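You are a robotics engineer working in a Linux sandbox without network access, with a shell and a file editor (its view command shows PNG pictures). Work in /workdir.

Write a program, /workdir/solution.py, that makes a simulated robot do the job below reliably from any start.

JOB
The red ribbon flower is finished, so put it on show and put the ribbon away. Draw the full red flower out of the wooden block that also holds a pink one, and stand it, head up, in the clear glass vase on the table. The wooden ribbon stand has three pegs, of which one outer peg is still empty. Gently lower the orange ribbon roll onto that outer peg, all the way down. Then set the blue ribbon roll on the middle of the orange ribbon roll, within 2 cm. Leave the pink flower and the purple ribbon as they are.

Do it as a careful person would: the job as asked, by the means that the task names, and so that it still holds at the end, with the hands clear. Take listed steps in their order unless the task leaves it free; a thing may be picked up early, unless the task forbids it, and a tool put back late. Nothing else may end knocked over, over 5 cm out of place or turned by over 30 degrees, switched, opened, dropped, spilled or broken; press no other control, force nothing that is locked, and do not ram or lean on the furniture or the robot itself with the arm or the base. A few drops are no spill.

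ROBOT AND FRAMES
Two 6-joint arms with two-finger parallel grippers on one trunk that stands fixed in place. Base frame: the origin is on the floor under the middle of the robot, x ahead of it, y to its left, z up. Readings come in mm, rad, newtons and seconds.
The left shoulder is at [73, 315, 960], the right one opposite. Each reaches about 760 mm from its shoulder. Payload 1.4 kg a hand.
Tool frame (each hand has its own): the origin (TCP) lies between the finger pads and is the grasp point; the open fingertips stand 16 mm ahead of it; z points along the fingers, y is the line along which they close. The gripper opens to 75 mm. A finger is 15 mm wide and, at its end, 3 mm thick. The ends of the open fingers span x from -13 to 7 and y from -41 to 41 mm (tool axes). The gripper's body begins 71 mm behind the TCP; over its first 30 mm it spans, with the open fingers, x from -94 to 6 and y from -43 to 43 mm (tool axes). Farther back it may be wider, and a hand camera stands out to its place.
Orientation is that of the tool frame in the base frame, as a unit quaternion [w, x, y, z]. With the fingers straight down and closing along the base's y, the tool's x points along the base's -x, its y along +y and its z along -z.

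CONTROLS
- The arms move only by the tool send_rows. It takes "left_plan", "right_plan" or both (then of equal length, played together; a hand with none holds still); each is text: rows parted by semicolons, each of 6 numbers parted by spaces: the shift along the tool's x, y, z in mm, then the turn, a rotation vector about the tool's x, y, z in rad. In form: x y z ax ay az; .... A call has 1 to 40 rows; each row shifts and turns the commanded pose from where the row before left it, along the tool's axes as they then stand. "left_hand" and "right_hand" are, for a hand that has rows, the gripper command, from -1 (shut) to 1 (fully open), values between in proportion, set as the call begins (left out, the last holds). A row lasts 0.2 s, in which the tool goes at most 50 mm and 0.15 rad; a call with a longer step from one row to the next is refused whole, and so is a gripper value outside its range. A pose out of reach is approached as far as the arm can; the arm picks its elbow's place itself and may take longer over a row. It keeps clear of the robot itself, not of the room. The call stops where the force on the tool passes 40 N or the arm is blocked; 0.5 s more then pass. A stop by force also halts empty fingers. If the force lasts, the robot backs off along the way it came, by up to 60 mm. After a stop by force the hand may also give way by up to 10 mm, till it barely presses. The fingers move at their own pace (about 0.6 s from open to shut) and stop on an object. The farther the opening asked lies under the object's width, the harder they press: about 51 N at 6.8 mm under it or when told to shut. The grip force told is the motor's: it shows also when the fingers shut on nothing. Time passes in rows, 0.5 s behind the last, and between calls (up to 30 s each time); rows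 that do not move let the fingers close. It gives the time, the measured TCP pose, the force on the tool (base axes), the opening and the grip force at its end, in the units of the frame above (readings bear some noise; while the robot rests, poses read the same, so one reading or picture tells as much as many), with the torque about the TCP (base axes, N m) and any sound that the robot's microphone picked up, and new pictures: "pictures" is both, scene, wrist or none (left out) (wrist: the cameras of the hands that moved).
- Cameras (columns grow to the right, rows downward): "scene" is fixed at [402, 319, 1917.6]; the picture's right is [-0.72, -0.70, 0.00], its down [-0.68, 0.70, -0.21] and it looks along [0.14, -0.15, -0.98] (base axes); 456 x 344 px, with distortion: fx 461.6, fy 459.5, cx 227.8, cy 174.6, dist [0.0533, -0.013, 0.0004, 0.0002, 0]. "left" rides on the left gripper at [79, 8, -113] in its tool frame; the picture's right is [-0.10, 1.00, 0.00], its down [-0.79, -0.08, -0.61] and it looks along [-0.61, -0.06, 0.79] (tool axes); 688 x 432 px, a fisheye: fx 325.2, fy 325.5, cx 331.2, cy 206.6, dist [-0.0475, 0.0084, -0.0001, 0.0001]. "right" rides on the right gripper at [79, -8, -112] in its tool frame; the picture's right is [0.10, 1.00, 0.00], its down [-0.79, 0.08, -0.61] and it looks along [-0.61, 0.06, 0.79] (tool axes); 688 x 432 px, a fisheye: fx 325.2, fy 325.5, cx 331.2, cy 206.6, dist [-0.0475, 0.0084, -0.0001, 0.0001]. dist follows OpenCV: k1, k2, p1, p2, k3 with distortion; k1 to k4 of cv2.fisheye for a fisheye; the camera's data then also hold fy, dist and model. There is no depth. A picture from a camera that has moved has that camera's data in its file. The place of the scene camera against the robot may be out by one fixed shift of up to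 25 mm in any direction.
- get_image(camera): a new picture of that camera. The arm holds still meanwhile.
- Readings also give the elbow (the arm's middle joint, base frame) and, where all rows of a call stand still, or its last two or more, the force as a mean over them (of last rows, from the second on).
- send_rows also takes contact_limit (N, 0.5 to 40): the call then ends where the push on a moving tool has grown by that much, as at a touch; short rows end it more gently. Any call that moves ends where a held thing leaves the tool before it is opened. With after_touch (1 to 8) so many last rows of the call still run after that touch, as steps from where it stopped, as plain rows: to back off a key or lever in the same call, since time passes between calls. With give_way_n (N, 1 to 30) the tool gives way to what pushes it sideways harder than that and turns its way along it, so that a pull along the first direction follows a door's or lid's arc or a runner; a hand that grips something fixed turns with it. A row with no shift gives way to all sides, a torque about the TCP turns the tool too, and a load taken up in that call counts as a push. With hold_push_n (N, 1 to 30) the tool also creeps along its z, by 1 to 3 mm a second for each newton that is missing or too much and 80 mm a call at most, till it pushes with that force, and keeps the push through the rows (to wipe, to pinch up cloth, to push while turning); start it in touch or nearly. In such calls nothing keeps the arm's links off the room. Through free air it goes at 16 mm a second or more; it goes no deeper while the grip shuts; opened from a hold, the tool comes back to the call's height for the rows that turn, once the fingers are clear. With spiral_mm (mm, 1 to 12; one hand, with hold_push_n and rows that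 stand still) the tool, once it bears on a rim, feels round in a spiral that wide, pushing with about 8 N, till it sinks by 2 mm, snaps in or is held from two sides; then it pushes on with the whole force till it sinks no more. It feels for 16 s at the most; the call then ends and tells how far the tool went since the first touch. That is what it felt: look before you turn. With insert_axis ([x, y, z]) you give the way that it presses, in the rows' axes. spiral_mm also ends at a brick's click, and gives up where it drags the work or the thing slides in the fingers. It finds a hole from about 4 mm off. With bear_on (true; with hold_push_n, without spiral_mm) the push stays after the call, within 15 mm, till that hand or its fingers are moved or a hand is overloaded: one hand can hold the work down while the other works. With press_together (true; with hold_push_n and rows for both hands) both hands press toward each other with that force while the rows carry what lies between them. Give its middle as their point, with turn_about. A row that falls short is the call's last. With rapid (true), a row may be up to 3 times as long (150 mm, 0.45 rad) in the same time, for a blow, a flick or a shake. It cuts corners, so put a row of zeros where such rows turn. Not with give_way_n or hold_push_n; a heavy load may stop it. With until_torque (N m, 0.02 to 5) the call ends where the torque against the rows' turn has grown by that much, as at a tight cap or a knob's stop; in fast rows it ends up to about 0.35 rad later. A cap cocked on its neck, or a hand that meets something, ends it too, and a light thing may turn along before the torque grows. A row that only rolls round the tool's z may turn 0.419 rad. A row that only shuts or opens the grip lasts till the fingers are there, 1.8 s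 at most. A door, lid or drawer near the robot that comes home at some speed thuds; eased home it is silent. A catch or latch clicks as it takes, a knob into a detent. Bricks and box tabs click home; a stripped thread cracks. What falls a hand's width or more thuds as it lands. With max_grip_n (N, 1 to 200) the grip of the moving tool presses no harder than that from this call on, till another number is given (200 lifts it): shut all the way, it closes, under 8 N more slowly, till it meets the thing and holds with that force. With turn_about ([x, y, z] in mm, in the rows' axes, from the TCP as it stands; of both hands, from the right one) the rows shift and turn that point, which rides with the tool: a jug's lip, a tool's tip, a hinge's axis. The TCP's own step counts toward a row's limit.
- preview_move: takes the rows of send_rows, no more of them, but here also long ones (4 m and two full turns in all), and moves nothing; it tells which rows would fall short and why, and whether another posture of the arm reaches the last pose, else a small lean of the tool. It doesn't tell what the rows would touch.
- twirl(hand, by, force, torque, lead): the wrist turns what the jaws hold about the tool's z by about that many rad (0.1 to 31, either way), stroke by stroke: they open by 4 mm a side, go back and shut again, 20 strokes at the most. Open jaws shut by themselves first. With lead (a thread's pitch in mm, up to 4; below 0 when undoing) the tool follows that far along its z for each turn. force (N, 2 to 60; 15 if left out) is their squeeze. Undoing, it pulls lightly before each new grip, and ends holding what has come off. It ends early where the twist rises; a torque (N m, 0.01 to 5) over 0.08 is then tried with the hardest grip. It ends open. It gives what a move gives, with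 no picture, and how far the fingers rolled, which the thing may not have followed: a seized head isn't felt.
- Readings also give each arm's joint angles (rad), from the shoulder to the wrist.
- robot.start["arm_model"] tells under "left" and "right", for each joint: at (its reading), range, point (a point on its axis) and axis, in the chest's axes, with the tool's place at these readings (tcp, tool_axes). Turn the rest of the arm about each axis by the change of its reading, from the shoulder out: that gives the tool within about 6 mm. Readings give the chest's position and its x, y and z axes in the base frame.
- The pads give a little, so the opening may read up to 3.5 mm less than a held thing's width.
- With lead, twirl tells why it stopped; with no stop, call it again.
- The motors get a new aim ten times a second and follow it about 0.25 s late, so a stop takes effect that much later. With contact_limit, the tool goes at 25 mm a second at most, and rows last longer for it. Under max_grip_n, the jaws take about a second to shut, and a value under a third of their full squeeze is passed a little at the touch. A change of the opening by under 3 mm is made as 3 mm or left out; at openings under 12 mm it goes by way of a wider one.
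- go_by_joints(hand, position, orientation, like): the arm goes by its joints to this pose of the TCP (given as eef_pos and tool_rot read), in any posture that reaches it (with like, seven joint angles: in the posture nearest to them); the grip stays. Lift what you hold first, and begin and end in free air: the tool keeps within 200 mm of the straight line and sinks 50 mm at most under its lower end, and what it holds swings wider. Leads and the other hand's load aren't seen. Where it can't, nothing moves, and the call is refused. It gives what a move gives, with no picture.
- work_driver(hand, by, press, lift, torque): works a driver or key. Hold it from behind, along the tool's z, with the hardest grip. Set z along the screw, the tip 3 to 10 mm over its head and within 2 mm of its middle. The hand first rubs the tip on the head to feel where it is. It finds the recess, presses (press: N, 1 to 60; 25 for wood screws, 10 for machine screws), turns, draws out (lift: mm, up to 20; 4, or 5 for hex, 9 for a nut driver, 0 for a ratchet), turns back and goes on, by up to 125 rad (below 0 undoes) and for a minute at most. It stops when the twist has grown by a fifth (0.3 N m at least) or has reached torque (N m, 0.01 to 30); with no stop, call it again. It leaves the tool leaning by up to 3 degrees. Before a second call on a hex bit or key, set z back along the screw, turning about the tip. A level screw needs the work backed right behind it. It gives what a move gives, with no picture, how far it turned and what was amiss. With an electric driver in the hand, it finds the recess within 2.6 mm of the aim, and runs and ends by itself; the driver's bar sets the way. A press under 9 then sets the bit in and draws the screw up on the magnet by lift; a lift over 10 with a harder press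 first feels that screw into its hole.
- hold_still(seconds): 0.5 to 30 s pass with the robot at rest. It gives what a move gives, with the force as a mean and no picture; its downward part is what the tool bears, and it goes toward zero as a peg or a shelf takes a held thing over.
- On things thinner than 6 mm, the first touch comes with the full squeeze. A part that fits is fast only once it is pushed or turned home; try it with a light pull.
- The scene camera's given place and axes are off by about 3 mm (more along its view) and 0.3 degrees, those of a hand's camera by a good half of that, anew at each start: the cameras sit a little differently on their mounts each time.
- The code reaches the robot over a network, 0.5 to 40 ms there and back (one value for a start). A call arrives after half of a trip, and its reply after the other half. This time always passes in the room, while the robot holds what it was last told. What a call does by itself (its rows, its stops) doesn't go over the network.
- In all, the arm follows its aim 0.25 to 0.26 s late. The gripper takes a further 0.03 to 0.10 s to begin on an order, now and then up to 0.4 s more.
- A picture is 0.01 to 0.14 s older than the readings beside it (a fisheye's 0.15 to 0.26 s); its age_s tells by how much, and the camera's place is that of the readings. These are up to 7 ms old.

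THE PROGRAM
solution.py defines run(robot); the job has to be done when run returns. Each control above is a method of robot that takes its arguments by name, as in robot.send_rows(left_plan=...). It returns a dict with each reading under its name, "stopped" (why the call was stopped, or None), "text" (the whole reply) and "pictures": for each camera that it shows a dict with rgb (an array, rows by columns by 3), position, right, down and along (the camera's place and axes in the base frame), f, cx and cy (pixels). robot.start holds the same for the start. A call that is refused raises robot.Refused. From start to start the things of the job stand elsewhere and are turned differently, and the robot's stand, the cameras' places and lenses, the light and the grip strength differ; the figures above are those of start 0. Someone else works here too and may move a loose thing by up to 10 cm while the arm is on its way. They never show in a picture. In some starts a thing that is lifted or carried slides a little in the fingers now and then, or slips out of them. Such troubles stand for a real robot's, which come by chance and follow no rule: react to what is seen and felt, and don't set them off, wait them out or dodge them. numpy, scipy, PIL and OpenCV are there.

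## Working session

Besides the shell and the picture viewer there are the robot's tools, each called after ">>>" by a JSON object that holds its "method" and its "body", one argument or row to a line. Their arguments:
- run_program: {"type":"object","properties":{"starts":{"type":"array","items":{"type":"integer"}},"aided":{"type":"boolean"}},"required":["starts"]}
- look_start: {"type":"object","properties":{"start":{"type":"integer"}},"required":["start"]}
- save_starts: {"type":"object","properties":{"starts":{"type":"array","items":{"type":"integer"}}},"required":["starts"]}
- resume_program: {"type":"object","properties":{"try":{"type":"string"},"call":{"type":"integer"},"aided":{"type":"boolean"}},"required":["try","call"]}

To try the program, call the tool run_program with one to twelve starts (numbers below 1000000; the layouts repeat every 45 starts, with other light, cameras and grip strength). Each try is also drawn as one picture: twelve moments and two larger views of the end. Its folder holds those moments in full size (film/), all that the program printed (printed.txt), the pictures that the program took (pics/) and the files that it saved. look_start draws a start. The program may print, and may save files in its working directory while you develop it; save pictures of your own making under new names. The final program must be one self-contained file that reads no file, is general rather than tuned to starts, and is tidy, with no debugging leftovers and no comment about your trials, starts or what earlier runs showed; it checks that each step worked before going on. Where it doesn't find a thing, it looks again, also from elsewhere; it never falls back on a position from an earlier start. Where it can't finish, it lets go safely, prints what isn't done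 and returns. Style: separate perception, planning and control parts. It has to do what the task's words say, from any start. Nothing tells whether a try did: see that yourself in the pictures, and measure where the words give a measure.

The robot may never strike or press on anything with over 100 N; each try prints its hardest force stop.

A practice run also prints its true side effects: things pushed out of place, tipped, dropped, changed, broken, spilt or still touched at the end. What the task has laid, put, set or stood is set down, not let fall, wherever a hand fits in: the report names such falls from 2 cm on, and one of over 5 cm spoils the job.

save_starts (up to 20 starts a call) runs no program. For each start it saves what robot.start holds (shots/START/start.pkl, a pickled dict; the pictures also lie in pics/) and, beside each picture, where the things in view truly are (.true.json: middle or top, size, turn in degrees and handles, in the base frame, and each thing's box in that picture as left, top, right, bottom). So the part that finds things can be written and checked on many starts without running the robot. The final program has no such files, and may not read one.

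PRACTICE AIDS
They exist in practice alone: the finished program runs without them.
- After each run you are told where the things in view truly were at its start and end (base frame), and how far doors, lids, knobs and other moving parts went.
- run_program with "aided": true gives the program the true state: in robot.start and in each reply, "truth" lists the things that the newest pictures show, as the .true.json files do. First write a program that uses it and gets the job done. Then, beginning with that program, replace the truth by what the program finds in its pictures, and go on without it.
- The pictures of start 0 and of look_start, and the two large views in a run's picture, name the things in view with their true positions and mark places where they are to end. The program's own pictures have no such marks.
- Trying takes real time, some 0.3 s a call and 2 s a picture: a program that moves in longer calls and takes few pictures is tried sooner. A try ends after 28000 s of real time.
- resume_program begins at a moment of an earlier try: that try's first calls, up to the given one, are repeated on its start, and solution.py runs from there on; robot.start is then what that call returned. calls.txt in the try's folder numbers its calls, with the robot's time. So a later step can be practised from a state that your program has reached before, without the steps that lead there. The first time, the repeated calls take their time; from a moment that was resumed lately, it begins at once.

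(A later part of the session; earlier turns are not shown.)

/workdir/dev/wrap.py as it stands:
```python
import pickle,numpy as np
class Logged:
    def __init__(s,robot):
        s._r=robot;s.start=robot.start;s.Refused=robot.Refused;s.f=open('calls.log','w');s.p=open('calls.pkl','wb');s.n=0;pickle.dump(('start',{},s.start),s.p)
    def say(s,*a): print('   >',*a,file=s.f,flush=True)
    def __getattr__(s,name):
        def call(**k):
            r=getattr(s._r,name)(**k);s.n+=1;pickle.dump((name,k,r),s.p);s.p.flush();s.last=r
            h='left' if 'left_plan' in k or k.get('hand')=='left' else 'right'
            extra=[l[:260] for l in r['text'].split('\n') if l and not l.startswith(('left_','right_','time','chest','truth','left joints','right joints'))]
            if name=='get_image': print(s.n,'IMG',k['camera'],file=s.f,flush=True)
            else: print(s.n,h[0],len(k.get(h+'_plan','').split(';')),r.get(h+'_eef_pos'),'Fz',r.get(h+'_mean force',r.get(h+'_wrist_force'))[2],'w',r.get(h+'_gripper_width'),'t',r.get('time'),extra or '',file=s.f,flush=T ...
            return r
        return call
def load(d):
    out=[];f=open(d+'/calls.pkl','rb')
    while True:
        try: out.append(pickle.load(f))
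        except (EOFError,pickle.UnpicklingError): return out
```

```bash
cd /workdir; cat src/30_control.py
```

```text
# ----------------------------------------------------------------------------
# Control: one arm, its gripper and its camera
# ----------------------------------------------------------------------------

ROWS_PER_CALL = 36
STILL_ROW = "0 0 0 0 0 0"
# Speeds, in mm a row.
LONGEST_ROW, TRAVEL, CAREFUL, SLOW = 48.0, 36.0, 14.0, 5.0
HOP_HEIGHT = 20.0
# A tool that stays farther from its command than this is held up by something.
LONGEST_LAG = 30.0

# How far the joints' offsets may be out at first, and how far they seem to drift between two pictures.
OFFSET_SPREAD = np.diag(np.radians([1.0, 1.0, 1.0, 3.5, 3.5, 3.5]) ** 2)
OFFSET_DRIFT = np.diag(np.radians([0.15, 0.2, 0.2, 0.3, 0.3, 0.3]) ** 2)


class Hand:
    """An arm.  Its soft joints trail the commanded pose, and the true tool lies a little off the read one."""

    def __init__(self, robot, side):
        self.robot, self.side, self.reply = robot, side, robot.start
        self.read_arm = offset_arm(side, np.zeros(6))
        self.arm, self.spread = self.read_arm, OFFSET_SPREAD
        self.command = self._read_pose()
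        self.opening = FULL_OPENING
        self.holding, self.load = None, NO_LOAD

    def _read_pose(self):
        w, x, y, z = self.reply[self.side + "_tool_rot"]
        return Pose(np.array(self.reply[self.side + "_eef_pos"], float), Rotation.from_quat([x, y, z, w]).as_matrix())

    @property
    def pose(self):
        """Where the tool truly is."""
        return same_readings(self._read_pose(), self.read_arm, self.arm)

    @property
    def aim(self):
        """Where the tool would be if it did not trail its command."""
        return same_readings(self.command, self.read_arm, self.arm)

    @property
    def lag(self):
        """How far the tool stands over its commanded height."""
        return self.pose.at[2] - self.aim.at[2]

    @property
    def width(self):
        return self.reply[self.side + "_gripper_width"]

    @property
    def touched(self):
        """Whether the last move was stopped, or a link of the arm leant on something."""
        return bool(self.reply["stopped"]) or "leant on" in self.reply["text"]

    def _row(self, pose):
        """The row that brings the command to this pose, rounded as the robot rounds it."""
        step = relative(pose, self.command)
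        shift, by = np.round(step.at, 1), np.round(turn_vector(step.axes), 3)
        self.command = carried(Pose(shift, turn(by)), self.command)
        return " ".join(f"{value:.3f}" for value in (*shift, *by))

    def _send(self, poses, still, **options):
        """A row for each pose as the motors read it, and so many still ones; False if the arm is held up."""
        rows, commands = [], [self.command]
        for pose in poses:
            rows.append(self._row(pose))
            commands.append(self.command)
        try:
            self.reply = self.robot.send_rows(**{self.side + "_plan": ";".join(rows + [STILL_ROW] * still)}, **options)
        except self.robot.Refused as refusal:
            self.command = commands[0]
            raise Trouble(f"the {self.side} arm refused a move: {refusal}") from refusal
        read, out_of_reach = self._read_pose(), "out of reach" in self.reply["text"]
        if out_of_reach:
            self.command = read
        elif self.reply["stopped"]:
            on_the_way = [pose for pair in zip(commands, commands[1:]) for pose in split(straight(*pair, 0.5))]
            self.command = min(commands + on_the_way, key=lambda command: np.linalg.norm(command.at - read.at))
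        return not (self.touched or out_of_reach)

    def follow(self, path, **options):
        """Command these poses, a row each if that will do; False if the arm is held up."""
        ends = [same_readings(pose, self.arm, self.read_arm) for pose in split(within_reach(self.arm, path))]
        poses = [pose for pair in zip([self.command] + ends, ends) for pose in split(straight(*pair, LONGEST_ROW))]
        return all(self._send(poses[first:first + ROWS_PER_CALL], first + ROWS_PER_CALL >= len(poses), **options)
                   for first in range(0, len(poses), ROWS_PER_CALL))

    def nudge(self, shift, by=np.zeros(3), step=CAREFUL, **options):
        """Shift and turn the command, in the base's axes."""
        return self.follow(straight(self.aim, Pose(self.aim.at + shift, turn(by) @ self.aim.axes), step), **options)

    def hop(self, shift, by):
        """Nudge by way of a loop from above, which leaves the joints' friction the same each time."""
        start, axes = self.aim, turn(by) @ self.aim.axes
        top = start.at + shift + UP * HOP_HEIGHT
        aside = top + heading(bearing(self.arm, top) + 0.75 * np.pi) * 12
        corners = [start] + [Pose(at, axes) for at in (at_height(start.at, top[2]), aside, top, start.at + shift)]
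        return self.follow(joined(straight(*ends, step) for ends, step in zip(zip(corners, corners[1:]), (7, 5, 4, 3))))

    def settle(self, goal, tolerance, **options):
        """Lead the command on till the tool itself is at the goal; its height may be out by twice as much.

        If something holds the tool up, it stops pressing.  False if the tool stays well away from the goal.
        """
        for gain in (1, 0.9, 0.7, 0.7, 0.6, 0.6, 0.5, 0.5, 0.5):
            shift, by = goal.at - self.pose.at, turn_vector(goal.axes @ self.pose.axes.T)
            if np.linalg.norm(shift * [1, 1, 0.5]) < tolerance and np.linalg.norm(by) < 0.015 * tolerance:
                break
            moved = self.nudge(gain * shift, gain * by, **options)
            if self.touched or np.linalg.norm(self.pose.at - self.aim.at) > LONGEST_LAG:
                self.follow(straight(self.aim, self.pose, CAREFUL))
                return False
            if not moved:
                break
        return np.linalg.norm(goal.at - self.pose.at) < 10

    def touch_down(self, z):
        """Go down from well above to this height, or till the tool stays behind because its load has come to rest."""
        self.nudge(UP * (z + 15 - self.pose.at[2]), step=SLOW)
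        free_lag = self.lag
        for _ in range(12):
            if self.pose.at[2] < z + 1 or self.lag > free_lag + 6 or not self.nudge(-UP * 3, step=2):
                return

    def grip(self, opening, force=200):
        self.opening = opening
        self._send([], 5, max_grip_n=force, **{self.side + "_hand": 2 * opening / FULL_OPENING - 1})

    def release(self, opening):
        self.grip(opening)
        self.holding, self.load = None, NO_LOAD

    def look(self):
        """A new picture, with its camera where it truly is."""
        view = View(self.robot.get_image(camera=self.side)["pictures"][self.side])
        view.origin, view.axes = carried(relative(Pose(view.origin, view.axes), self._read_pose()), self.pose)
        return view

    def forget_offsets(self):
        self.arm, self.spread = self.read_arm, OFFSET_SPREAD

    def level(self, view, seen, doubt, facing=None):
        """Learn the joints' offsets from a thing that stands upright on the table; the view and the thing follow.

        doubt tells how far the picture may be out in the thing's lean, and facing where its x axis is known to point.
        """
        before, read, first = self.pose, self._read_pose(), self.arm.offsets
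        if facing is not None and facing @ seen.axes[:, 0] < np.cos(0.17):
            facing = None

        def misses(offsets):
            thing = carried(relative(seen, before), same_readings(read, self.read_arm, offset_arm(self.side, offsets)))
            turned = 0 if facing is None else np.cross(facing, thing.axes[:, 0])[2]
            return np.r_[thing.axes[:2, 2] / doubt, (thing.at[2] - TABLE_Z) / 3, turned / 0.012]

        offsets, spread = first, self.spread + OFFSET_DRIFT
        for _ in range(2):
            miss = misses(offsets)
            slopes = np.stack([misses(offsets + step) - miss for step in np.eye(6) * 1e-4], 1) * 1e4
            gain = spread @ slopes.T @ np.linalg.inv(slopes @ spread @ slopes.T + np.eye(len(miss)))
            offsets = first - gain @ (miss + slopes @ (first - offsets))
        self.arm, self.spread = offset_arm(self.side, offsets), spread - gain @ slopes @ spread
        view.origin, view.axes = carried(relative(Pose(view.origin, view.axes), before), self.pose)
        return carried(relative(seen, before), self.pose)
```

```bash
cd /workdir; sed -n 1,270p src/40_job.py
```

```text
# ----------------------------------------------------------------------------
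# The job: what is known of the table, and the ways across it
# ----------------------------------------------------------------------------

PARKED = {side: Pose(np.array([230.0, 480.0 * sign, 1020.0]), tool_axes(sign * np.pi / 4, 0))
          for side, sign in (("left", 1), ("right", -1))}
CLEAR_OF_TABLE = 990.0
LOOKOUTS = [("right", (480, -300)), ("right", (480, -50)), ("left", (480, 130)), ("left", (500, 380))]


class Table:
    """Both arms and the places of the things."""

    def __init__(self, robot):
        self.robot = robot
        self.hands = {side: Hand(robot, side) for side in SHOULDERS}
        self.things, self.taken_at, self.in_place = {}, {}, set()
        self.scene_shift = None

    @property
    def arms(self):
        return {side: hand.arm for side, hand in self.hands.items()}

    def clear_view(self):
        """Park the arms before anything is known of the table: straight up, with the fingers drawn in."""
        for hand in self.hands.values():
            hand.grip(15)
            hand.nudge(UP * max(CLEAR_OF_TABLE - hand.aim.at[2], 0), step=TRAVEL)
            hand.follow(sweep(hand.arm, hand.aim, PARKED[hand.side], TRAVEL))
            hand.grip(FULL_OPENING)

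    def travel(self, hand, goal, without=()):
        for _ in range(3):
            path = route(hand.arm, hand.aim, goal, obstacles(self.things, without), TRAVEL, hand.opening, hand.load)
            if hand.follow(path):
                return
            if hand.touched:
                raise Trouble(f"the {hand.side} arm met something on its way")
            if np.linalg.norm(hand.pose.at - goal.at) < 20:
                return
        raise Trouble(f"the {hand.side} arm does not get there")

    def park(self, but=None):
        for side, hand in self.hands.items():
            if hand is not but and np.linalg.norm(hand.aim.at - PARKED[side].at) > 30:
                self.travel(hand, PARKED[side])

    def look_at(self, hand, target, distance, dips, azimuth):
        self.travel(hand, plan_look(hand.arm, target, distance, dips, azimuth, obstacles(self.things), hand.load))
        return hand.look()

    def scene(self):
        """The scene camera's view, with the arms out of its way."""
        self.park()
        view = View(self.robot.get_image(camera="scene")["pictures"]["scene"])
        if self.scene_shift is not None:
            view.origin = view.origin + self.scene_shift
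        return view

    def look_from(self, side, spot, names):
        """Those of the named things that a hand's camera shows round this spot."""
        hand, target = self.hands[side], at_height(spot, TABLE_Z)
        self.park(but=hand)
        seen = survey(self.look_at(hand, target, 380, (65, 55, 45), bearing(hand.arm, target)))
        return {name: seen[name] for name in names & set(seen) if level_distance(position(seen[name]), target) < 240}

    def look_round(self, *needed):
        """Find these things afresh: with the scene camera, else with the hands' cameras from above."""
        missing, held = set(needed), {hand.holding for hand in self.hands.values()}
        for lookout in [None, None] + LOOKOUTS:
            found = survey(self.scene()) if lookout is None else self.look_from(*lookout, missing)
            self.things.update({name: found[name] for name in set(found) - self.in_place - held})
            missing -= set(found)
            if not missing:
                return
        raise Trouble("cannot find: " + ", ".join(sorted(missing)))

    def measured(self, name, pose):
        """Note a pose that a hand's camera showed; the first one tells how far the scene camera is out."""
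        by = at_height(pose.at - self.things[name].at, 0)
        if self.scene_shift is None and np.linalg.norm(by) < 40:
            self.scene_shift = by
            self.things.update({other: shifted(place, by) for other, place in self.things.items()})
        self.things[name] = on_table(pose)

    def take(self, hand, name, load, grip):
        hand.holding, hand.load = name, load
        self.taken_at[name] = grip
        del self.things[name]

    def holder(self, name):
        return next((hand for hand in self.hands.values() if hand.holding == name), None)


# ----------------------------------------------------------------------------
# The job: the flower
# ----------------------------------------------------------------------------

def locate_stem(table, hand):
    """Two points of the red flower's stem, found over the block's hole."""
    things = table.things
    table.park(but=hand)
    target = (things["red"] + things["block"].at) / 2 + UP * BLOCK_HEIGHT
    view = table.look_at(hand, target, 290, (17, 22, 28, 35), plan_stem_grip(hand.arm, things).azimuth)
    block = fit_near(view, things["block"], block_outline, 22)
    if block.support < 0.5:
        raise Trouble("the block is not where it was")
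    block = hand.level(view, block, 0.008, things["block"].axes[:, 0])
    to_hole = block.axes[:, 0] * HOLE_PITCH * np.sign(block.axes[:, 0] @ (things["red"] - things["pink"]))
    hole = block.at + to_hole
    stem = find_stem(view, hole + UP * (BLOCK_HEIGHT + 5), hole + UP * STEM_LENGTH, 13)
    if stem is None:
        raise Trouble("the red flower's stem is not seen")
    table.measured("block", block)
    things.update(red=at_height(stem[1], TABLE_Z), pink=at_height(block.at - to_hole, TABLE_Z))
    return stem


def choose_flower_hand(table):
    """The hand for the flower and the stem as it sees it.  Its close look may show that the other has more room."""
    first = table.hands[plan_flower(table.arms, table.things)]
    stem = locate_stem(table, first)
    best = table.hands[plan_flower(table.arms, table.things, first.side)]
    return best, stem if best is first else locate_stem(table, best)


def holds_flower(hand):
    """Whether the fingers feel the stem and the camera sees it hanging from them."""
    ends = (hand.pose.at + hand.pose.axes @ [down, 0, STEM_AHEAD] for down in (15, 70))
    return hand.width > 0.3 and find_stem(hand.look(), *ends, 8) is not None


def draw_flower(table, hand, low, high):
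    """Take the stem through these two points so that it comes upright in its hole, and draw it out."""
    plan = plan_stem_grip(hand.arm, table.things)

    def approach(share):
        in_hole = low - (high - low) * 20 / (high - low)[2]
        point = at_height(in_hole, TABLE_Z + FOOT_HEIGHT + STEM_GRIP)
        return station(point, plan.azimuth, plan.tilt, STEM_AHEAD + STEM_APPROACH * share, 0, plan.swerve * share)

    hand.grip(STEM_OPENING)
    table.travel(hand, approach(1))
    try:
        hand.settle(approach(1), 4)
        for share, tolerance in ((0.45, 2.5), (0.15, 1.5), (0, 1.2), (-0.14, 1.5), (-0.26, 1.5)):
            stem = find_stem(hand.look(), low, high, 22 + 50 * max(share, 0))
            if stem is None:
                raise Trouble("the red flower's stem is not where it was")
            low, high = stem
            if not hand.settle(approach(share), tolerance):
                raise Trouble("the fingers do not get to the stem")
            if share <= 0:
                hand.grip(0)
                if holds_flower(hand):
                    break
                hand.grip(STEM_OPENING)
        else:
            raise Trouble("the fingers do not meet the stem")
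        hand.nudge(UP * (STEM_DRAW + 10), step=SLOW)
        if not holds_flower(hand):
            raise Trouble("the fingers lost the stem")
    except Trouble:
        hand.grip(STEM_OPENING)
        hand.nudge(approach(1).at - approach(0).at)
        raise
    table.take(hand, "red", flower_load(), approach(0))


def locate_rim(table, hand, tilt):
    """The middle of the vase's rim, seen from above."""
    for attempt in range(3):
        if attempt:
            table.look_round("vase")
        guess = table.things["vase"]
        azimuth = plan_vase_entry(hand.arm, tilt, table.things).azimuth
        view = table.look_at(hand, guess + UP * VASE_HEIGHT, 240, (45, 40, 35, 30, 27, 24), azimuth)
        found = find_vase(view, guess, 130)
        vase = fit_near(view, Pose(guess if found is None else found, np.eye(3)), rim_outline, 8)
        if vase.support > 0.5:
            vase = hand.level(view, vase, 0.025)
            rim = vase.at + vase.axes[:, 2] * VASE_HEIGHT
            table.things["vase"] = at_height(rim, TABLE_Z)
            return rim
    raise Trouble("the vase is not seen")


def stand_flower(table, hand):
    """Lower the flower, leaning away from the hand, till it stands on the vase's floor."""
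    def entry(up):
        return station(rim, azimuth, tilt, -VASE_AHEAD - 0.1 * up, up)

    tilt, rim = np.arccos(-table.taken_at["red"].axes[2, 2]) - VASE_LEAN, None
    for _ in range(4):
        last_rim, rim = rim, locate_rim(table, hand, tilt)
        azimuth = plan_vase_entry(hand.arm, tilt, table.things).azimuth
        table.travel(hand, entry(VASE_HOVER))
        hand.settle(entry(VASE_HOVER), 5)
        if not holds_flower(hand):
            raise Trouble("the flower has slipped out of the fingers")
        if any(hand.nudge(entry(24).at - hand.pose.at, step=SLOW, contact_limit=9) for _ in range(2)):
            seen = find_glass(hand.look(), rim)
            if seen is not None or (last_rim is not None and level_distance(last_rim, rim) < 8):
                rim = rim if seen is None else seen
                break
        hand.nudge(entry(VASE_HOVER + 20).at - hand.pose.at)
    else:
        raise Trouble("the stem does not go into the vase")
    hand.settle(entry(14), 3, step=SLOW)
    for _ in range(3):
        if hand.pose.at[2] > rim[2] + 4:
            hand.nudge(0.8 * (entry(2).at - hand.pose.at), step=2)
    hand.release(20)
    hand.nudge(UP * (max(hand.lag, 0) + 12), step=8)
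    hand.nudge(UP * 5 - hand.pose.axes[:, 2] * VASE_RETREAT)
    table.things["red"] = table.things["vase"] + heading(azimuth) * LEANING_HEAD[0]


def flower_is_in_vase(table):
    """The scene camera tells whether the head is by the vase, and a hand's camera whether it is above the rim."""
    things = table.things
    head = find_head_over_vase(table.scene(), things["vase"])
    if head is None:
        return False
    things["red"] = head
    hand = min(table.hands.values(), key=lambda hand: level_distance(hand.arm.shoulder, head))
    view = table.look_at(hand, head + UP * LEANING_HEAD[1], 300, (10, 18, 26), bearing(hand.arm, head))
    return find_head_over_vase(view, things["vase"]) is not None


def show_flower(table):
    """Bring the red flower from the block to the vase, or go on from where the last try ended."""
    hand = table.holder("red")
    if hand is None:
        if "red" in table.taken_at and flower_is_in_vase(table):
            return
        table.look_round("red", "pink", "block", "vase")
        hand, stem = choose_flower_hand(table)
        draw_flower(table, hand, *stem)
    stand_flower(table, hand)
    if find_head_over_vase(hand.look(), table.things["vase"]) is None:
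        raise Trouble("the flower is not seen standing in the vase")


# ----------------------------------------------------------------------------
# The job: the rolls
# ----------------------------------------------------------------------------

ROLL_FORCE = 20
ALL_ROUND = np.radians(np.arange(0, 360, 40))
# Where the hole is aimed, try by try, in mm ahead and to the left of the peg.  The camera judges distance least
# well, and the arm creeps outward as it comes down, so the first tries fall a little short.
PEG_SEARCH = [(-0.9, 0), (-3, 0), (0.3, 0), (-4.6, 0), (-1.8, 0), (2.2, 0), (-2, 1.7), (-2, -1.7), (0, 1.7), (0, -1.7)]


def rolls_under(name):
    return 1 if name == "blue" else 0


def resting_place(name):
    """Of the roll's underside, in the stand's frame."""
    return np.array([-PEG_PITCH, 0, STAND_HEIGHT + rolls_under(name) * ROLLS["orange"].height])


def see_stand(table, hand, view, name, spread, facing=None):
    """The stand's pose in this view, or None."""
    stand = fit_near(view, table.things["stand"], lambda eye: stand_outline(eye, rolls_under(name)), spread)
    if stand.support < 0.35 or (spread and not purple_is_in_place(view, stand)):
        return None
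    stand = hand.level(view, stand, 0.008, facing)
```

```bash
cd /workdir; sed -n 271,520p src/40_job.py; cat view/new_all.txt | cut -c1-150 | tail -8
```

```text
    table.measured("stand", stand)
    return stand


def locate_stand(table, hand, name, tilt):
    """Look at the stand from near where the hand will be; returns that view."""
    for attempt in range(3):
        if attempt:
            table.look_round("stand")
        azimuth = plan_threading(hand.arm, tilt, name, table.things).azimuth
        view = table.look_at(hand, peg_foot(table.things["stand"], -0.6) + UP * 25, 270, (38, 32, 26), azimuth)
        if see_stand(table, hand, view, name, 20, table.things["stand"].axes[:, 0]):
            return view
    raise Trouble("the ribbon stand is not seen")


def see_roll(table, hand, view, name, guess=None):
    """The pose of the roll, which lies flat on the table or, after a slip, on the stand."""
    fits = [] if guess is None else [fit_roll(view, name, guess, (0,))]
    if not fits or fits[0].support < 0.55:
        at = find_roll(view, name, near=table.things[name], span=160)
        fits += [] if at is None else [fit_roll(view, name, Pose(at, np.eye(3)), ALL_ROUND)]
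    roll = max(fits, key=lambda fit: fit.support, default=None)
    if roll is None or roll.support < 0.4:
        raise Trouble(f"the {name} roll is not seen lying flat where it was")
    if roll.at[2] < TABLE_Z + STAND_HEIGHT / 2:
        roll = hand.level(view, roll, 0.02)
    table.things[name] = roll.at
    return roll


def pick_roll(table, hand, name, tilt):
    """Take the roll by its sides and lift it; returns its pose in the tool's frame."""
    def approach(back, up):
        return station(roll.at + UP * ROLL_GRIP, azimuth, tilt, ROLL_AHEAD + back, up)

    azimuth = plan_roll_grip(hand.arm, tilt, name, table.things).azimuth
    hand.grip(FULL_OPENING)
    roll = see_roll(table, hand, table.look_at(hand, table.things[name] + UP * 12, 220, (42, 35, 28), azimuth), name)
    barred = []
    for _ in range(4):
        planned_for = roll.at
        azimuth = plan_roll_grip(hand.arm, tilt, name, table.things, roll, barred).azimuth
        table.travel(hand, approach(12, 50))
        for back, up, tolerance in ((4, 28, 3), (0, 11, 2), (0, 0, 1.3)):
            roll = see_roll(table, hand, hand.look(), name, roll)
            if level_distance(roll.at, planned_for) > 20:
                break
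            if not hand.settle(approach(back, up), tolerance, step=8):
                barred.append(azimuth)
                break
        else:
            break
    else:
        raise Trouble(f"the fingers do not get round the {name} roll")
    hand.grip(0, ROLL_FORCE)
    grip, held = hand.pose, relative(roll, hand.pose)
    if holds_roll(hand, name):
        hand.nudge(UP * 55, step=8)
    if not holds_roll(hand, name):
        hand.grip(FULL_OPENING)
        raise Trouble(f"the fingers do not hold the {name} roll")
    table.take(hand, name, roll_load(tilt), grip)
    return see_held_roll(hand, hand.look(), name, Pose(held.at * [1, 0, 1], held.axes))


def holds_roll(hand, name):
    return abs(hand.width - 2 * ROLLS[name].radius) < 7


def see_held_roll(hand, view, name, held, on_peg=False):
    """The roll's pose in the tool's frame.  On the peg it cannot have gone far, even if it shows badly."""
    if not holds_roll(hand, name):
        raise Trouble(f"the {name} roll has slipped out of the fingers")
    roll = fit_held_roll(view, name, carried(held, hand.pose), hand.pose.axes[:, 1])
    if roll.support > 0.42:
        return relative(roll, hand.pose)
    if on_peg:
        return held
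    raise Trouble(f"the {name} roll is not seen well in the fingers")


class Threading:
    """Brings a held roll down its peg, steered by pictures that show both."""

    def __init__(self, table, hand, name, held):
        self.table, self.hand, self.name, self.held = table, hand, name, held
        self.stand = table.things["stand"]

    def measure(self, spread=0):
        """Look; False if the stand is not seen."""
        view = self.hand.look()
        stand = see_stand(self.table, self.hand, view, self.name, spread)
        self.held = see_held_roll(self.hand, view, self.name, self.held, self.height < PEG_TOP - 15)
        self.stand = stand or self.stand
        return stand is not None

    @property
    def height(self):
        """Of the roll's underside over the table."""
        return relative(carried(self.held, self.hand.pose), self.stand).at[2]

    def errors(self, offset=(0, 0)):
        """The level shift and the turn that bring the roll's hole in line with the peg."""
        roll, left = carried(self.held, self.hand.pose), self.hand.pose.axes[:, 1]
        on_axis = peg_foot(self.stand) + self.stand.axes[:, 2] * (self.height - STAND_HEIGHT)
        shift = on_axis - roll.at + offset[0] * np.cross(left, UP) + offset[1] * left
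        return at_height(shift, 0), np.cross(roll.axes[:, 2], self.stand.axes[:, 2])

    def come_over_peg(self, tilt):
        for _ in range(3):
            azimuth = plan_threading(self.hand.arm, tilt, self.name, self.table.things).azimuth
            axes = tool_axes(azimuth, tilt)
            axes = turn(np.cross(axes @ self.held.axes[:, 2], UP)) @ axes
            top = at_height(peg_foot(self.table.things["stand"]), TABLE_Z + PEG_TOP + HOVER)
            self.table.travel(self.hand, Pose(top - axes @ self.held.at, axes))
            if self.measure(12):
                return
            locate_stand(self.table, self.hand, self.name, tilt)
        raise Trouble("the peg is not seen under the roll")

    def line_up(self, offset):
        """Bring the roll to just over the peg's top, with its hole in line."""
        for attempt in range(8):
            gap, (shift, by) = self.height - PEG_TOP, self.errors(offset)
            askew = np.linalg.norm(by) > 0.025
            if np.linalg.norm(shift) < 0.55 + 0.1 * attempt and 2 < gap < 10 and not (askew and attempt < 3):
                return
            self.hand.hop(0.9 * shift + UP * (6 - gap), by * 0.8 * askew)
            self.measure()

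    def slide_down(self, offset):
        """Lower the roll along the peg till it rests; False if it is held up on the way, as the tool's lag tells."""
        free_lag = self.hand.lag
        for _ in range(30):
            before, (shift, by), pressed = self.height, self.errors(offset), self.hand.lag - free_lag
            left = before - resting_place(self.name)[2]
            if left < 0.8 or (left < 4 and pressed > 4):
                return True
            if pressed > (3.5 if -1.5 < before - PEG_TOP < 2 else 9):
                break
            if before < PEG_TOP - 3:
                shift *= ramp(np.linalg.norm(shift), 0.7, 3)
            down = min(left - 3, 6 if before > PEG_TOP - 4 else 12) if left > 6 else min(left + 0.5, 3)
            self.hand.nudge(0.5 * shift - UP * down, by * 0.5 * (np.linalg.norm(by) > 0.035), 3)
            self.measure()
            if before - self.height > 0.75 * down:
                free_lag = max(free_lag, self.hand.lag)
        return False

    def lift_off(self):
        self.hand.nudge(UP * (PEG_TOP + HOVER + 6 - self.height + max(self.hand.lag, 0)), step=8)

    def run(self, tilt):
        self.come_over_peg(tilt)
        try:
            for offset in PEG_SEARCH:
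                self.line_up(offset)
                if self.slide_down(offset):
                    return
                self.lift_off()
                self.measure(8)
        except Trouble:
            self.lift_off()
            raise
        raise Trouble(f"the {self.name} roll does not go down the peg")


def rests_on_peg(view, name, stand):
    expected = carried(Pose(resting_place(name), np.eye(3)), stand)
    seen = fit_roll(view, name, expected, ALL_ROUND)
    return seen.support > 0.35 and np.linalg.norm(seen.at - expected.at) < 7


def put_roll_away(table, name):
    """Bring a roll down the free outer peg, unless it is there already."""
    table.look_round(name, *{"stand"} - set(table.things))
    side, tilt = plan_roll(table.arms, name, table.things)
    hand = table.hands[side]
    table.park(but=hand)
    view = locate_stand(table, hand, name, tilt)
    if level_distance(table.things[name], peg_foot(table.things["stand"])) > 25:
        threading = Threading(table, hand, name, pick_roll(table, hand, name, tilt))
        threading.run(tilt)
        hand.release(FULL_OPENING)
        hand.nudge(UP * 25 - hand.pose.axes[:, 2] * 45)
        view = hand.look()
        see_stand(table, hand, view, name, 0)
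    if not rests_on_peg(view, name, table.things["stand"]):
        raise Trouble(f"the {name} roll is not seen resting on the peg")


# ----------------------------------------------------------------------------
# The job: its steps, and what happens when one goes wrong
# ----------------------------------------------------------------------------

TRIES = 4


def set_down(table, hand):
    """Put a roll back where it was taken from, or lay the flower on a free spot."""
    if hand.width > 0.3:
        spot = plan_lay_down(hand.arm, table.things) if hand.holding == "red" else table.taken_at[hand.holding]
        table.travel(hand, Pose(spot.at + UP * 50, spot.axes))
        hand.touch_down(spot.at[2])
        hand.release(FULL_OPENING)
        hand.nudge(UP * 60)
    else:
        hand.release(FULL_OPENING)


def free_hands(table, keep=None):
    for hand in table.hands.values():
        if hand.holding and (hand.holding != keep or hand.width <= 0.3):
            set_down(table, hand)


def succeeds(table, step, keep=None):
    """Try a step afresh till it works.  Between the tries, only the thing to keep stays in the hand."""
    for _ in range(TRIES):
        try:
            free_hands(table, keep)
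            step(table)
            return True
        except Trouble as trouble:
            print("Trouble:", trouble)
            for hand in table.hands.values():
                if not hand.holding:
                    hand.forget_offsets()
    return False


def run(robot):
    table = Table(robot)
    succeeds(table, Table.clear_view)
    if succeeds(table, show_flower, keep="red"):
        table.in_place |= {"red", "vase"}
    else:
        print("Not done: the red flower is not in the vase.")
    if not succeeds(table, partial(put_roll_away, name="orange")):
        print("Not done: the orange and the blue roll are not on the peg.")
    elif not succeeds(table, partial(put_roll_away, name="blue")):
        print("Not done: the blue roll is not on the orange one.")
    succeeds(table, Table.park)
2197 L37 lrr        gap 27 /draw_flow leeway -2 /park/travel 
2201 L41 lrr        gap 27 /draw_flow/travel leeway -2 /park/travel 
2202 L42 lrr        gap 21 /draw_flow leeway -4 /park/travel 
2204 L44 lrr        gap 19 /draw_flow leeway -3 /park/travel 
2208 L 3 lrr        gap 23 /draw_flow leeway -7 /park/travel 
2216 L11 lrr        gap 25 /draw_flow leeway -5 /park/travel 
2221 L16 lrr        gap 25 /draw_flow leeway -4 /park/travel 
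2224 L19 lrr        gap 27 /draw_flow leeway -2 /park/travel 
```

```bash
cd /workdir; sed -n 218,240p runs/041_start13506/calls.log | cut -c1-220; sed -n 296,322p runs/041_start13506/calls.log | cut -c1-220; ls runs/041_start13506/pics | tr '\n' ' ' | cut -c1-1800
```

```text
   > == come_over_peg
109 r 12 [677.7, -69.0, 905.9] Fz 0.2 w 55.4 t 174.6 
110 IMG right
   > fit_near at [680.8  15.8 758.6] lean [0.1 0.4] yaw 90 sup 0.78
   > offs [-0.   0.7 -0.4 -2.  -0.5  0.7]
   > fit_held_roll at [678.1 -66.3 883.2] lean [0.  0.1] yaw -26 sup 0.79
   > M h 28.6 shift [ 2.1 -1.7] by [0. 0.] lag [-2.5 -0.1  3.7] held [19.5 -0.9 19.3]
   > == line_up (-0.9, 0)
111 r 16 [680.8, -69.5, 889.3] Fz 1.7 w 55.4 t 179.5 
112 IMG right
   > fit_near at [680.2  16.3 759.1] lean [0.2 0.1] yaw 90 sup 0.73
   > offs [-0.   0.7 -0.4 -2.1 -0.5  0.7]
   > fit_held_roll at [681.2 -66.5 867. ] lean [-0.8 -0.3] yaw -24 sup 0.77
   > M h 12.5 shift [-1.2 -1.7] by [-0.3  0.8] lag [-0.6  1.2  9.8] held [19.7 -0.9 19.4]
113 r 17 [680.7, -71.4, 884.1] Fz 2.4 w 55.4 t 183.7 
114 IMG right
   > fit_near at [680.9  17.  759.6] lean [-0.1 -0. ] yaw 90 sup 0.70
   > offs [-0.   0.6 -0.4 -2.  -0.5  0.7]
   > fit_held_roll at [681.5 -68.6 857.5] lean [-0.2 -2.7] yaw -21 sup 0.40
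   > TROUBLE the blue roll is not seen well in the fingers
   > == lift_off
115 r 6 [677.0, -72.9, 897.6] Fz -1.4 w 55.4 t 185.9 
116 r 12 [593.3, 65.7, 841.4] Fz 1.4 w 55.4 t 188.8 
   > M h 14.1 shift [-2.6 -2.9] by [-0.6  0.5] lag [-0.9  0.7  7.6] held [13.1 -1.1 20.3]
148 r 17 [677.1, -71.9, 881.5] Fz 1.4 w 55.4 t 243.3 
149 IMG right
   > fit_near at [680.1  17.7 759.6] lean [-0.2 -0.1] yaw 90 sup 0.75
   > offs [ 0.1  0.8 -0.6 -2.  -0.5  0.8]
   > fit_held_roll at [680.9 -66.8 860.9] lean [-0.4 -0.8] yaw -25 sup 0.68
   > M h 7.0 shift [-1.1 -0.8] by [-0.8  0.3] lag [ 0.   0.9 10.3] held [15.  -0.9 21.8]
150 r 18 [675.8, -72.4, 880.5] Fz 2.4 w 55.4 t 247.9 
151 IMG right
   > fit_near at [680.3  17.5 759.5] lean [-0.2 -0.1] yaw 90 sup 0.73
   > offs [ 0.1  0.7 -0.5 -1.9 -0.5  0.8]
   > fit_held_roll at [680.  -67.9 859.1] lean [-0.7 -0.1] yaw -27 sup 0.51
   > M h 5.1 shift [0.2 0.1] by [-0.   0.6] lag [ 0.5  1.4 10.3] held [15.6 -1.4 22.3]
   > == slide_down (-0.9, 0)
152 r 4 [674.8, -73.1, 873.0] Fz 2.4 w 55.4 t 249.7 
153 IMG right
   > fit_near at [680.1  17.7 759.3] lean [-0.1 -0.1] yaw 90 sup 0.72
   > offs [ 0.1  0.7 -0.5 -1.9 -0.5  0.8]
   > fit_held_roll at [679.7 -67.8 852.2] lean [-2.9 -1.3] yaw -30 sup 0.86
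   > M h -1.8 shift [0.6 0.3] by [-1.2  2.8] lag [-0.2  0.8  8.8] held [14.5 -0.8 22.7]
154 r 4 [674.3, -73.2, 863.7] Fz -0.4 w 55.4 t 251.4 
155 IMG right
   > fit_near at [680.6  17.9 758.8] lean [ 0.  -0.1] yaw 90 sup 0.71
   > offs [ 0.1  0.6 -0.5 -1.9 -0.5  0.7]
   > fit_held_roll at [679.  -67.9 842.5] lean [-1.7 -0.8] yaw -30 sup 0.85
   > M h -11.2 shift [2.  0.7] by [-0.7  1.7] lag [-0.5  0.7  5.4] held [14.7 -0.8 23.1]
156 r 6 [674.2, -73.4, 852.8] Fz 1.0 w 55.4 t 253.5 
000_left.json 000_left.png 000_right.json 000_right.png 000_scene.json 000_scene.png 012_scene.json 012_scene.png 015_left.json 015_left.png 018_left.json 018_left.png 022_left.json 022_left.png 024_left.json 024_left.png 027_left.json 027_left.png 030_left.json 030_left.png 033_left.json 033_left.png 035_left.json 035_left.png 038_left.json 038_left.png 046_left.json 046_left.png 049_scene.json 049_scene.png 052_right.json 052_right.png 055_right.json 055_right.png 058_right.json 058_right.png 061_right.json 061_right.png 065_right.json 065_right.png 077_right.json 077_right.png 080_right.json 080_right.png 082_right.json 082_right.png 085_right.json 085_right.png 087_right.json 087_right.png 089_right.json 089_right.png 092_right.json 092_right.png 094_right.json 094_right.png 096_right.json 096_right.png 099_right.json 099_right.png 101_right.json 101_right.png 103_right.json 103_right.png 105_right.json 105_right.png 108_right.json 108_right.png 111_right.json 111_right.png 114_scene.json 114_scene.png 117_right.json 117_right.png 120_right.json 120_right.png 122_right.json 122_right.png 124_right.json 124_right.png 127_right.json 127_right.png 131_right.json 131_right.png 134_right.json 134_right.png 136_right.json 136_right.png 138_right.json 138_right.png 151_scene.json 151_scene.png 153_right.json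 153_right.png 157_right.json 157_right.png 159_right.json 159_right.png 161_right.json 161_right.png 163_right.json 163_right.png 171_right.json 171_right.png 173_right.json 173_right.png 175_right.json 175_right.png 178_right.json 178_right.png 180_right.json 180_right.png 182_right.json 182_right.png 184_right.json 184_right.png 186_right.json 186_right.png 188_right.json 188_right.png 191_right.json 191_right.png 193_right.json 193_right.png 195_right.json 195_right
```

```bash
cd /workdir; cat dev/fake2.py; cat dev/hooks.py | head -90
```

```text
"""kinematic stand-in with scene shift and joint offsets"""
import sys,time; sys.path.insert(0,'/workdir/dev')
import sol
from sol import *
from truth import layout
import pickle
np.set_printoptions(precision=1,suppress=True,linewidth=200)
START=pickle.load(open('/workdir/shots/0/start.pkl','rb'))
class V:
    def __init__(s,cam): s.cam=cam;s.origin=np.zeros(3);s.axes=np.eye(3)
class Fake:
    Refused=ValueError
    def __init__(s,seed,jiggle=False):
        T=layout(seed%45);T['stand']=Pose(T['stand'],turn(UP*np.pi/2));T['block']=Pose(T['block'],np.eye(3));s.T=T
        rng=s.rng=np.random.default_rng(seed)
        s.shift=unit(rng.normal(size=3))*rng.uniform(10,25)
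        s.lean=np.r_[rng.normal(size=2)*4,0]
        s.read={h:offset_arm(h,np.zeros(6)) for h in SHOULDERS}
        s.true={h:offset_arm(h,np.radians([.5,.6,.5,2.2,2,2.2])*np.clip(rng.normal(size=6),-2.2,2.2)) for h in SHOULDERS}
        if jiggle:
            for _ in range(50):
                n=rng.choice(['vase','orange','blue']);p=T[n]+heading(rng.uniform(0,6.28))*rng.uniform(40,100)
                ok=p[0]>T['stand'].at[0]-195+45
                for pr in obstacles(T,[n]):
                    if np.linalg.norm(np.maximum(np.abs((p-pr.pose.at)@pr.pose.axes[:,:2])-pr.half,0))-pr.radius<38+20 and pr.low==0: ok=False
                if ok: T[n]=p;s.moved=n;break
        s.start=dict(START);s.r=dict(START);s.r['stopped']=None;s.rows=0;s.worst=[];s.held={};s.open={'left':75,'right':75};s.label='';s.sides=''
    def pose(s,h):
        w,x,y,z=s.r[h+'_tool_rot'];return Pose(np.array(s.r[h+'_eef_pos'],float),Rotation.from_quat([x,y,z,w]).as_matrix())
    def truly(s,h,p): return same_readings(p,s.read[h],s.true[h])
    def believed(s,v,p):
        r=s.pose(v.cam);return carried(carried(relative(p,s.truly(v.cam,r)),r),Pose(v.origin,v.axes))
    def point(s,v,p): return s.believed(v,Pose(p,np.eye(3))).at
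    def survey(s,v):
        if v.cam!='scene': return dict(s.T)
        def see(p):
            eye=np.array([402,319,1917.]);ray=position(p)+UP*60-eye;e=eye+s.shift+v.origin
            return shifted(p,at_height(e+ray*(820-e[2])/ray[2]-position(p),0)+np.r_[s.rng.normal(size=2)*1.5,0])
        return {n:see(p+s.lean if n=='red' else p) for n,p in s.T.items()}
    def send_rows(s,**k):
        h='left' if 'left_plan' in k else 'right';p=s.pose(h);s.r=dict(s.r,text='')
        if h+'_hand' in k:
            o=(k[h+'_hand']+1)/2*75;s.open[h]=o;t=s.truly(h,p)
            if h in s.held and o>5:
                n,rel=s.held.pop(h)
                if n=='red': s.T[n]=s.T['vase']+unit(at_height(t.axes[:,2],0))*60;s.lean*=0
                else: s.T.pop(n,None)
            elif o==0:
                n=min(('red','orange','blue'),key=lambda n:level_distance(s.T[n],t.at) if n in s.T else 1e9);s.sides+=h[0]
                s.held[h]=n,relative(Pose(s.T.pop(n),np.eye(3)),t);s.open[h]={'red':1,'orange':54,'blue':55}[n]
            s.r[h+'_gripper_width']=s.open[h]
        for row in k[h+'_plan'].split(';'):
            v=np.array(row.split(),float)
            if np.linalg.norm(v[:3])>50 or np.linalg.norm(v[3:])>0.15: raise ValueError('long')
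        for row in k[h+'_plan'].split(';'):
            v=np.array(row.split(),float);s.rows+=1
            q=Pose(p.at+p.axes@v[:3],p.axes@turn(v[3:]));t=s.truly(h,q);one=Pose(t.at[None],t.axes[None])
            T={n:x for n,x in s.T.items() if not(n in('red','orange','blue') and level_distance(x,t.at)<60) and not (n=='vase' and level_distance(x,t.at)<80 and 'red' not in s.T or n=='vase' and level_distance(x,t.at)<80 and level_distance(x,s.T['red'])<70)}
            g,l=room(s.true[h],one,obstacles(T,['peg'] if level_distance(peg_foot(s.T['stand']),t.at)<50 else []),s.open[h])
            s.worst.append((g[0],l[0],s.label))
            if l[0]<-9 and s.rows>1: s.r['text']='out of reach';s.oor=s.label;break
            p=q
        x,y,z,w=Rotation.from_matrix(p.axes).as_quat();s.r[h+'_eef_pos']=p.at;s.r[h+'_tool_rot']=[w,x,y,z];return s.r
    def get_image(s,camera): return {'pictures':{camera:camera}}
def go(seed,jiggle,only_flower=False):
    f=Fake(seed,jiggle);msgs=[]
    sol.View=V;sol.survey=f.survey
    def fn(v,g,o,sp):
        if o is sol.rim_outline: return Fit(*f.believed(v,Pose(f.T['vase'],np.eye(3))),1)
        return Fit(*f.believed(v,f.T['block' if o is sol.block_outline else 'stand']),1)
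    def stem(v,a,b,sp):
        if v.cam in f.held: return a,b
        out=[]
        for p in(a,b):
            t=f.point(v,f.T['red']+f.lean*(p[2]-790)/140+UP*(p[2]-760));aside=f.believed(v,f.truly(v.cam,f.pose(v.cam))).axes[:,1]
            out.append(p+aside*((t-p)@aside))
        return tuple(out)
    def roll(v,n,g,*a):
        if v.cam in f.held: return Fit(*f.believed(v,carried(f.held[v.cam][1],f.truly(v.cam,f.pose(v.cam)))),1)
        return Fit(*f.believed(v,Pose(f.T[n],np.eye(3))),1)
    sol.fit_near=fn;sol.find_glass=lambda v,r:f.point(v,f.T['vase']+UP*130);sol.find_stem=stem;sol.find_vase=lambda *a:f.T['vase'];sol.find_head=lambda v,n,*a:f.T.get(n)
    sol.find_roll=lambda v,n,*a,**k:f.T.get(n);sol.fit_held_roll=sol.fit_roll=roll
    sol.find_head_over_vase=lambda v,p:f.T.get('red');sol.rests_on_peg=sol.purple_is_in_place=lambda *a:True
    sol.print=lambda *a:None
    if only_flower: sol.put_roll_away=lambda t,name:t.park()
    def ti(s,*a): msgs.append('T:'+f.label+':'+a[0]);Exception.__init__(s,*a)
    sol.Trouble.__init__=ti
    go.f=f;t=time.time();sol.run(f)
    g=min(f.worst);l=min(f.worst[30:] or f.worst,key=lambda w:w[1])
    return '%4d L%2d %s %-6s gap %.0f %s leeway %.0f %s %s'%(seed,seed%45,f.sides,getattr(f,'moved',''),g[0],g[2],l[1],l[2],msgs or ''),g[0]<GAP or l[1]<0 or bool(msgs)
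def label(o,n):
    fn=getattr(o,n)
    def g(*a,**k):
        old=go.f.label;go.f.label=old+'/'+n[:9]
        try: return fn(*a,**k)
        finally: go.f.label=old
    setattr(o,n,g)
for n in 'locate_stem draw_flower stand_flower locate_stand pick_roll'.split(): label(sol,n)
for n in 'travel park'.split(): label(sol.Table,n)
label(sol.Threading,'run')
GAP=3
def job(a): return go(*a)
if __name__=='__main__':
    from multiprocessing import Pool
    seeds=eval(sys.argv[1]);o=''.join(sys.argv[2:])
    for txt,bad in Pool(2).imap(job,[(s,'j' in o,'f' in o) for s in seeds]):
        if bad or 'v' in o: print(txt[:330],flush=True)
import sol,numpy as np,traceback
from wrap import Logged
np.set_printoptions(precision=1,suppress=True,linewidth=200)
def install(say):
    D=np.degrees
    def show(x):
        if isinstance(x,sol.Fit): return 'at %s lean %s yaw %.0f sup %.2f'%(x.at,D(x.axes[:2,2]),D(np.arctan2(*x.axes[1::-1,0])),x.support)
        if isinstance(x,sol.Pose): return '%s yaw %.0f'%(x.at,D(np.arctan2(*x.axes[1::-1,0])))
        if isinstance(x,dict): return ' '.join(k+show(v) for k,v in x.items())
        return str(x)
    def wrap(o,n,pre=False):
        f=getattr(o,n)
        def g(*a,**k):
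            if pre: say('==',n,*[x for x in a if isinstance(x,(str,tuple)) and not isinstance(x,sol.Pose)])
            r=f(*a,**k)
            if not pre: say(n,show(r))
            return r
        setattr(o,n,g)
    for n in 'survey fit_near fit_held_roll fit_roll find_stem find_glass find_head_over_vase rests_on_peg plan_flower plan_roll'.split(): wrap(sol,n)
    for n in 'locate_stem draw_flower locate_rim stand_flower locate_stand pick_roll'.split(): wrap(sol,n,True)
    for n in 'come_over_peg line_up slide_down lift_off'.split(): wrap(sol.Threading,n,True)
    st=sol.Hand.settle
    def settle(s,g,*a,**k):
        r=st(s,g,*a,**k)
        if not r: say('UNSETTLED',g.at-s.pose.at)
        return r
    sol.Hand.settle=settle
    m=sol.Threading.measure
    def measure(s,*a):
        r=m(s,*a);sh,by=s.errors();say('M h %.1f'%(s.height-sol.PEG_TOP),'shift',sh[:2],'by',D(by)[:2],'lag',s.hand.pose.at-s.hand.aim.at,'held',s.held.at);return r
    sol.Threading.measure=measure
    lv=sol.Hand.level
    def level(s,*a):
        r=lv(s,*a);say('offs',D(s.arm.offsets));return r
    sol.Hand.level=level
    ti=sol.Trouble.__init__
    def init(s,*a): say('TROUBLE',*a);Exception.__init__(s,*a)
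    sol.Trouble.__init__=init
def run(robot):
    r=Logged(robot);install(r.say);import faults;faults.install(sol,r);faults.install_moves(sol,r);sol.run(r)
```

```bash
cd /workdir; python - <<'E'
import cv2,numpy as np
d='runs/041_start13506/pics/'
ims=[cv2.imread(d+f'{n}_right.png') for n in (134,136,138,175,178,180)]
ims=[cv2.resize(cv2.rotate(i,cv2.ROTATE_180)[20:220,230:500],None,fx=1.8,fy=1.8,interpolation=cv2.INTER_CUBIC) for i in ims]
cv2.imwrite('view/a.png',np.vstack([np.hstack(ims[:3]),np.hstack(ims[3:])]))
E
```

```text
(no output)
```

View /workdir/view/a.png

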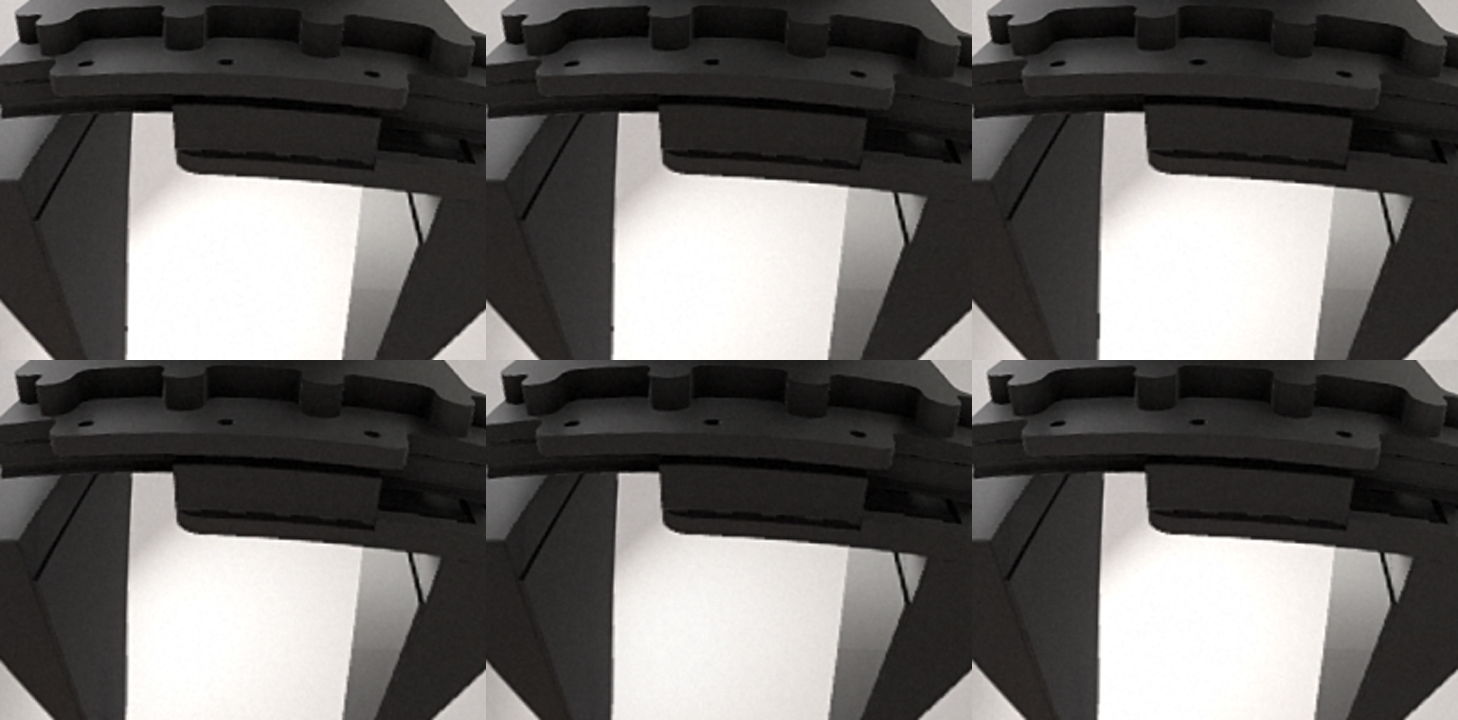

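```bash
cd /workdir; python - <<'E'
import cv2,numpy as np
d='runs/041_start13506/pics/'
ims=[cv2.imread(d+f'{n}_right.png') for n in (134,136,138,175,178,180)]
ims=[cv2.resize(cv2.rotate(i,cv2.ROTATE_180)[140:340,210:480],None,fx=1.8,fy=1.8,interpolation=cv2.INTER_CUBIC) for i in ims]
cv2.imwrite('view/a.png',np.vstack([np.hstack(ims[:3]),np.hstack(ims[3:])]))
E
```

```text
(no output)
```

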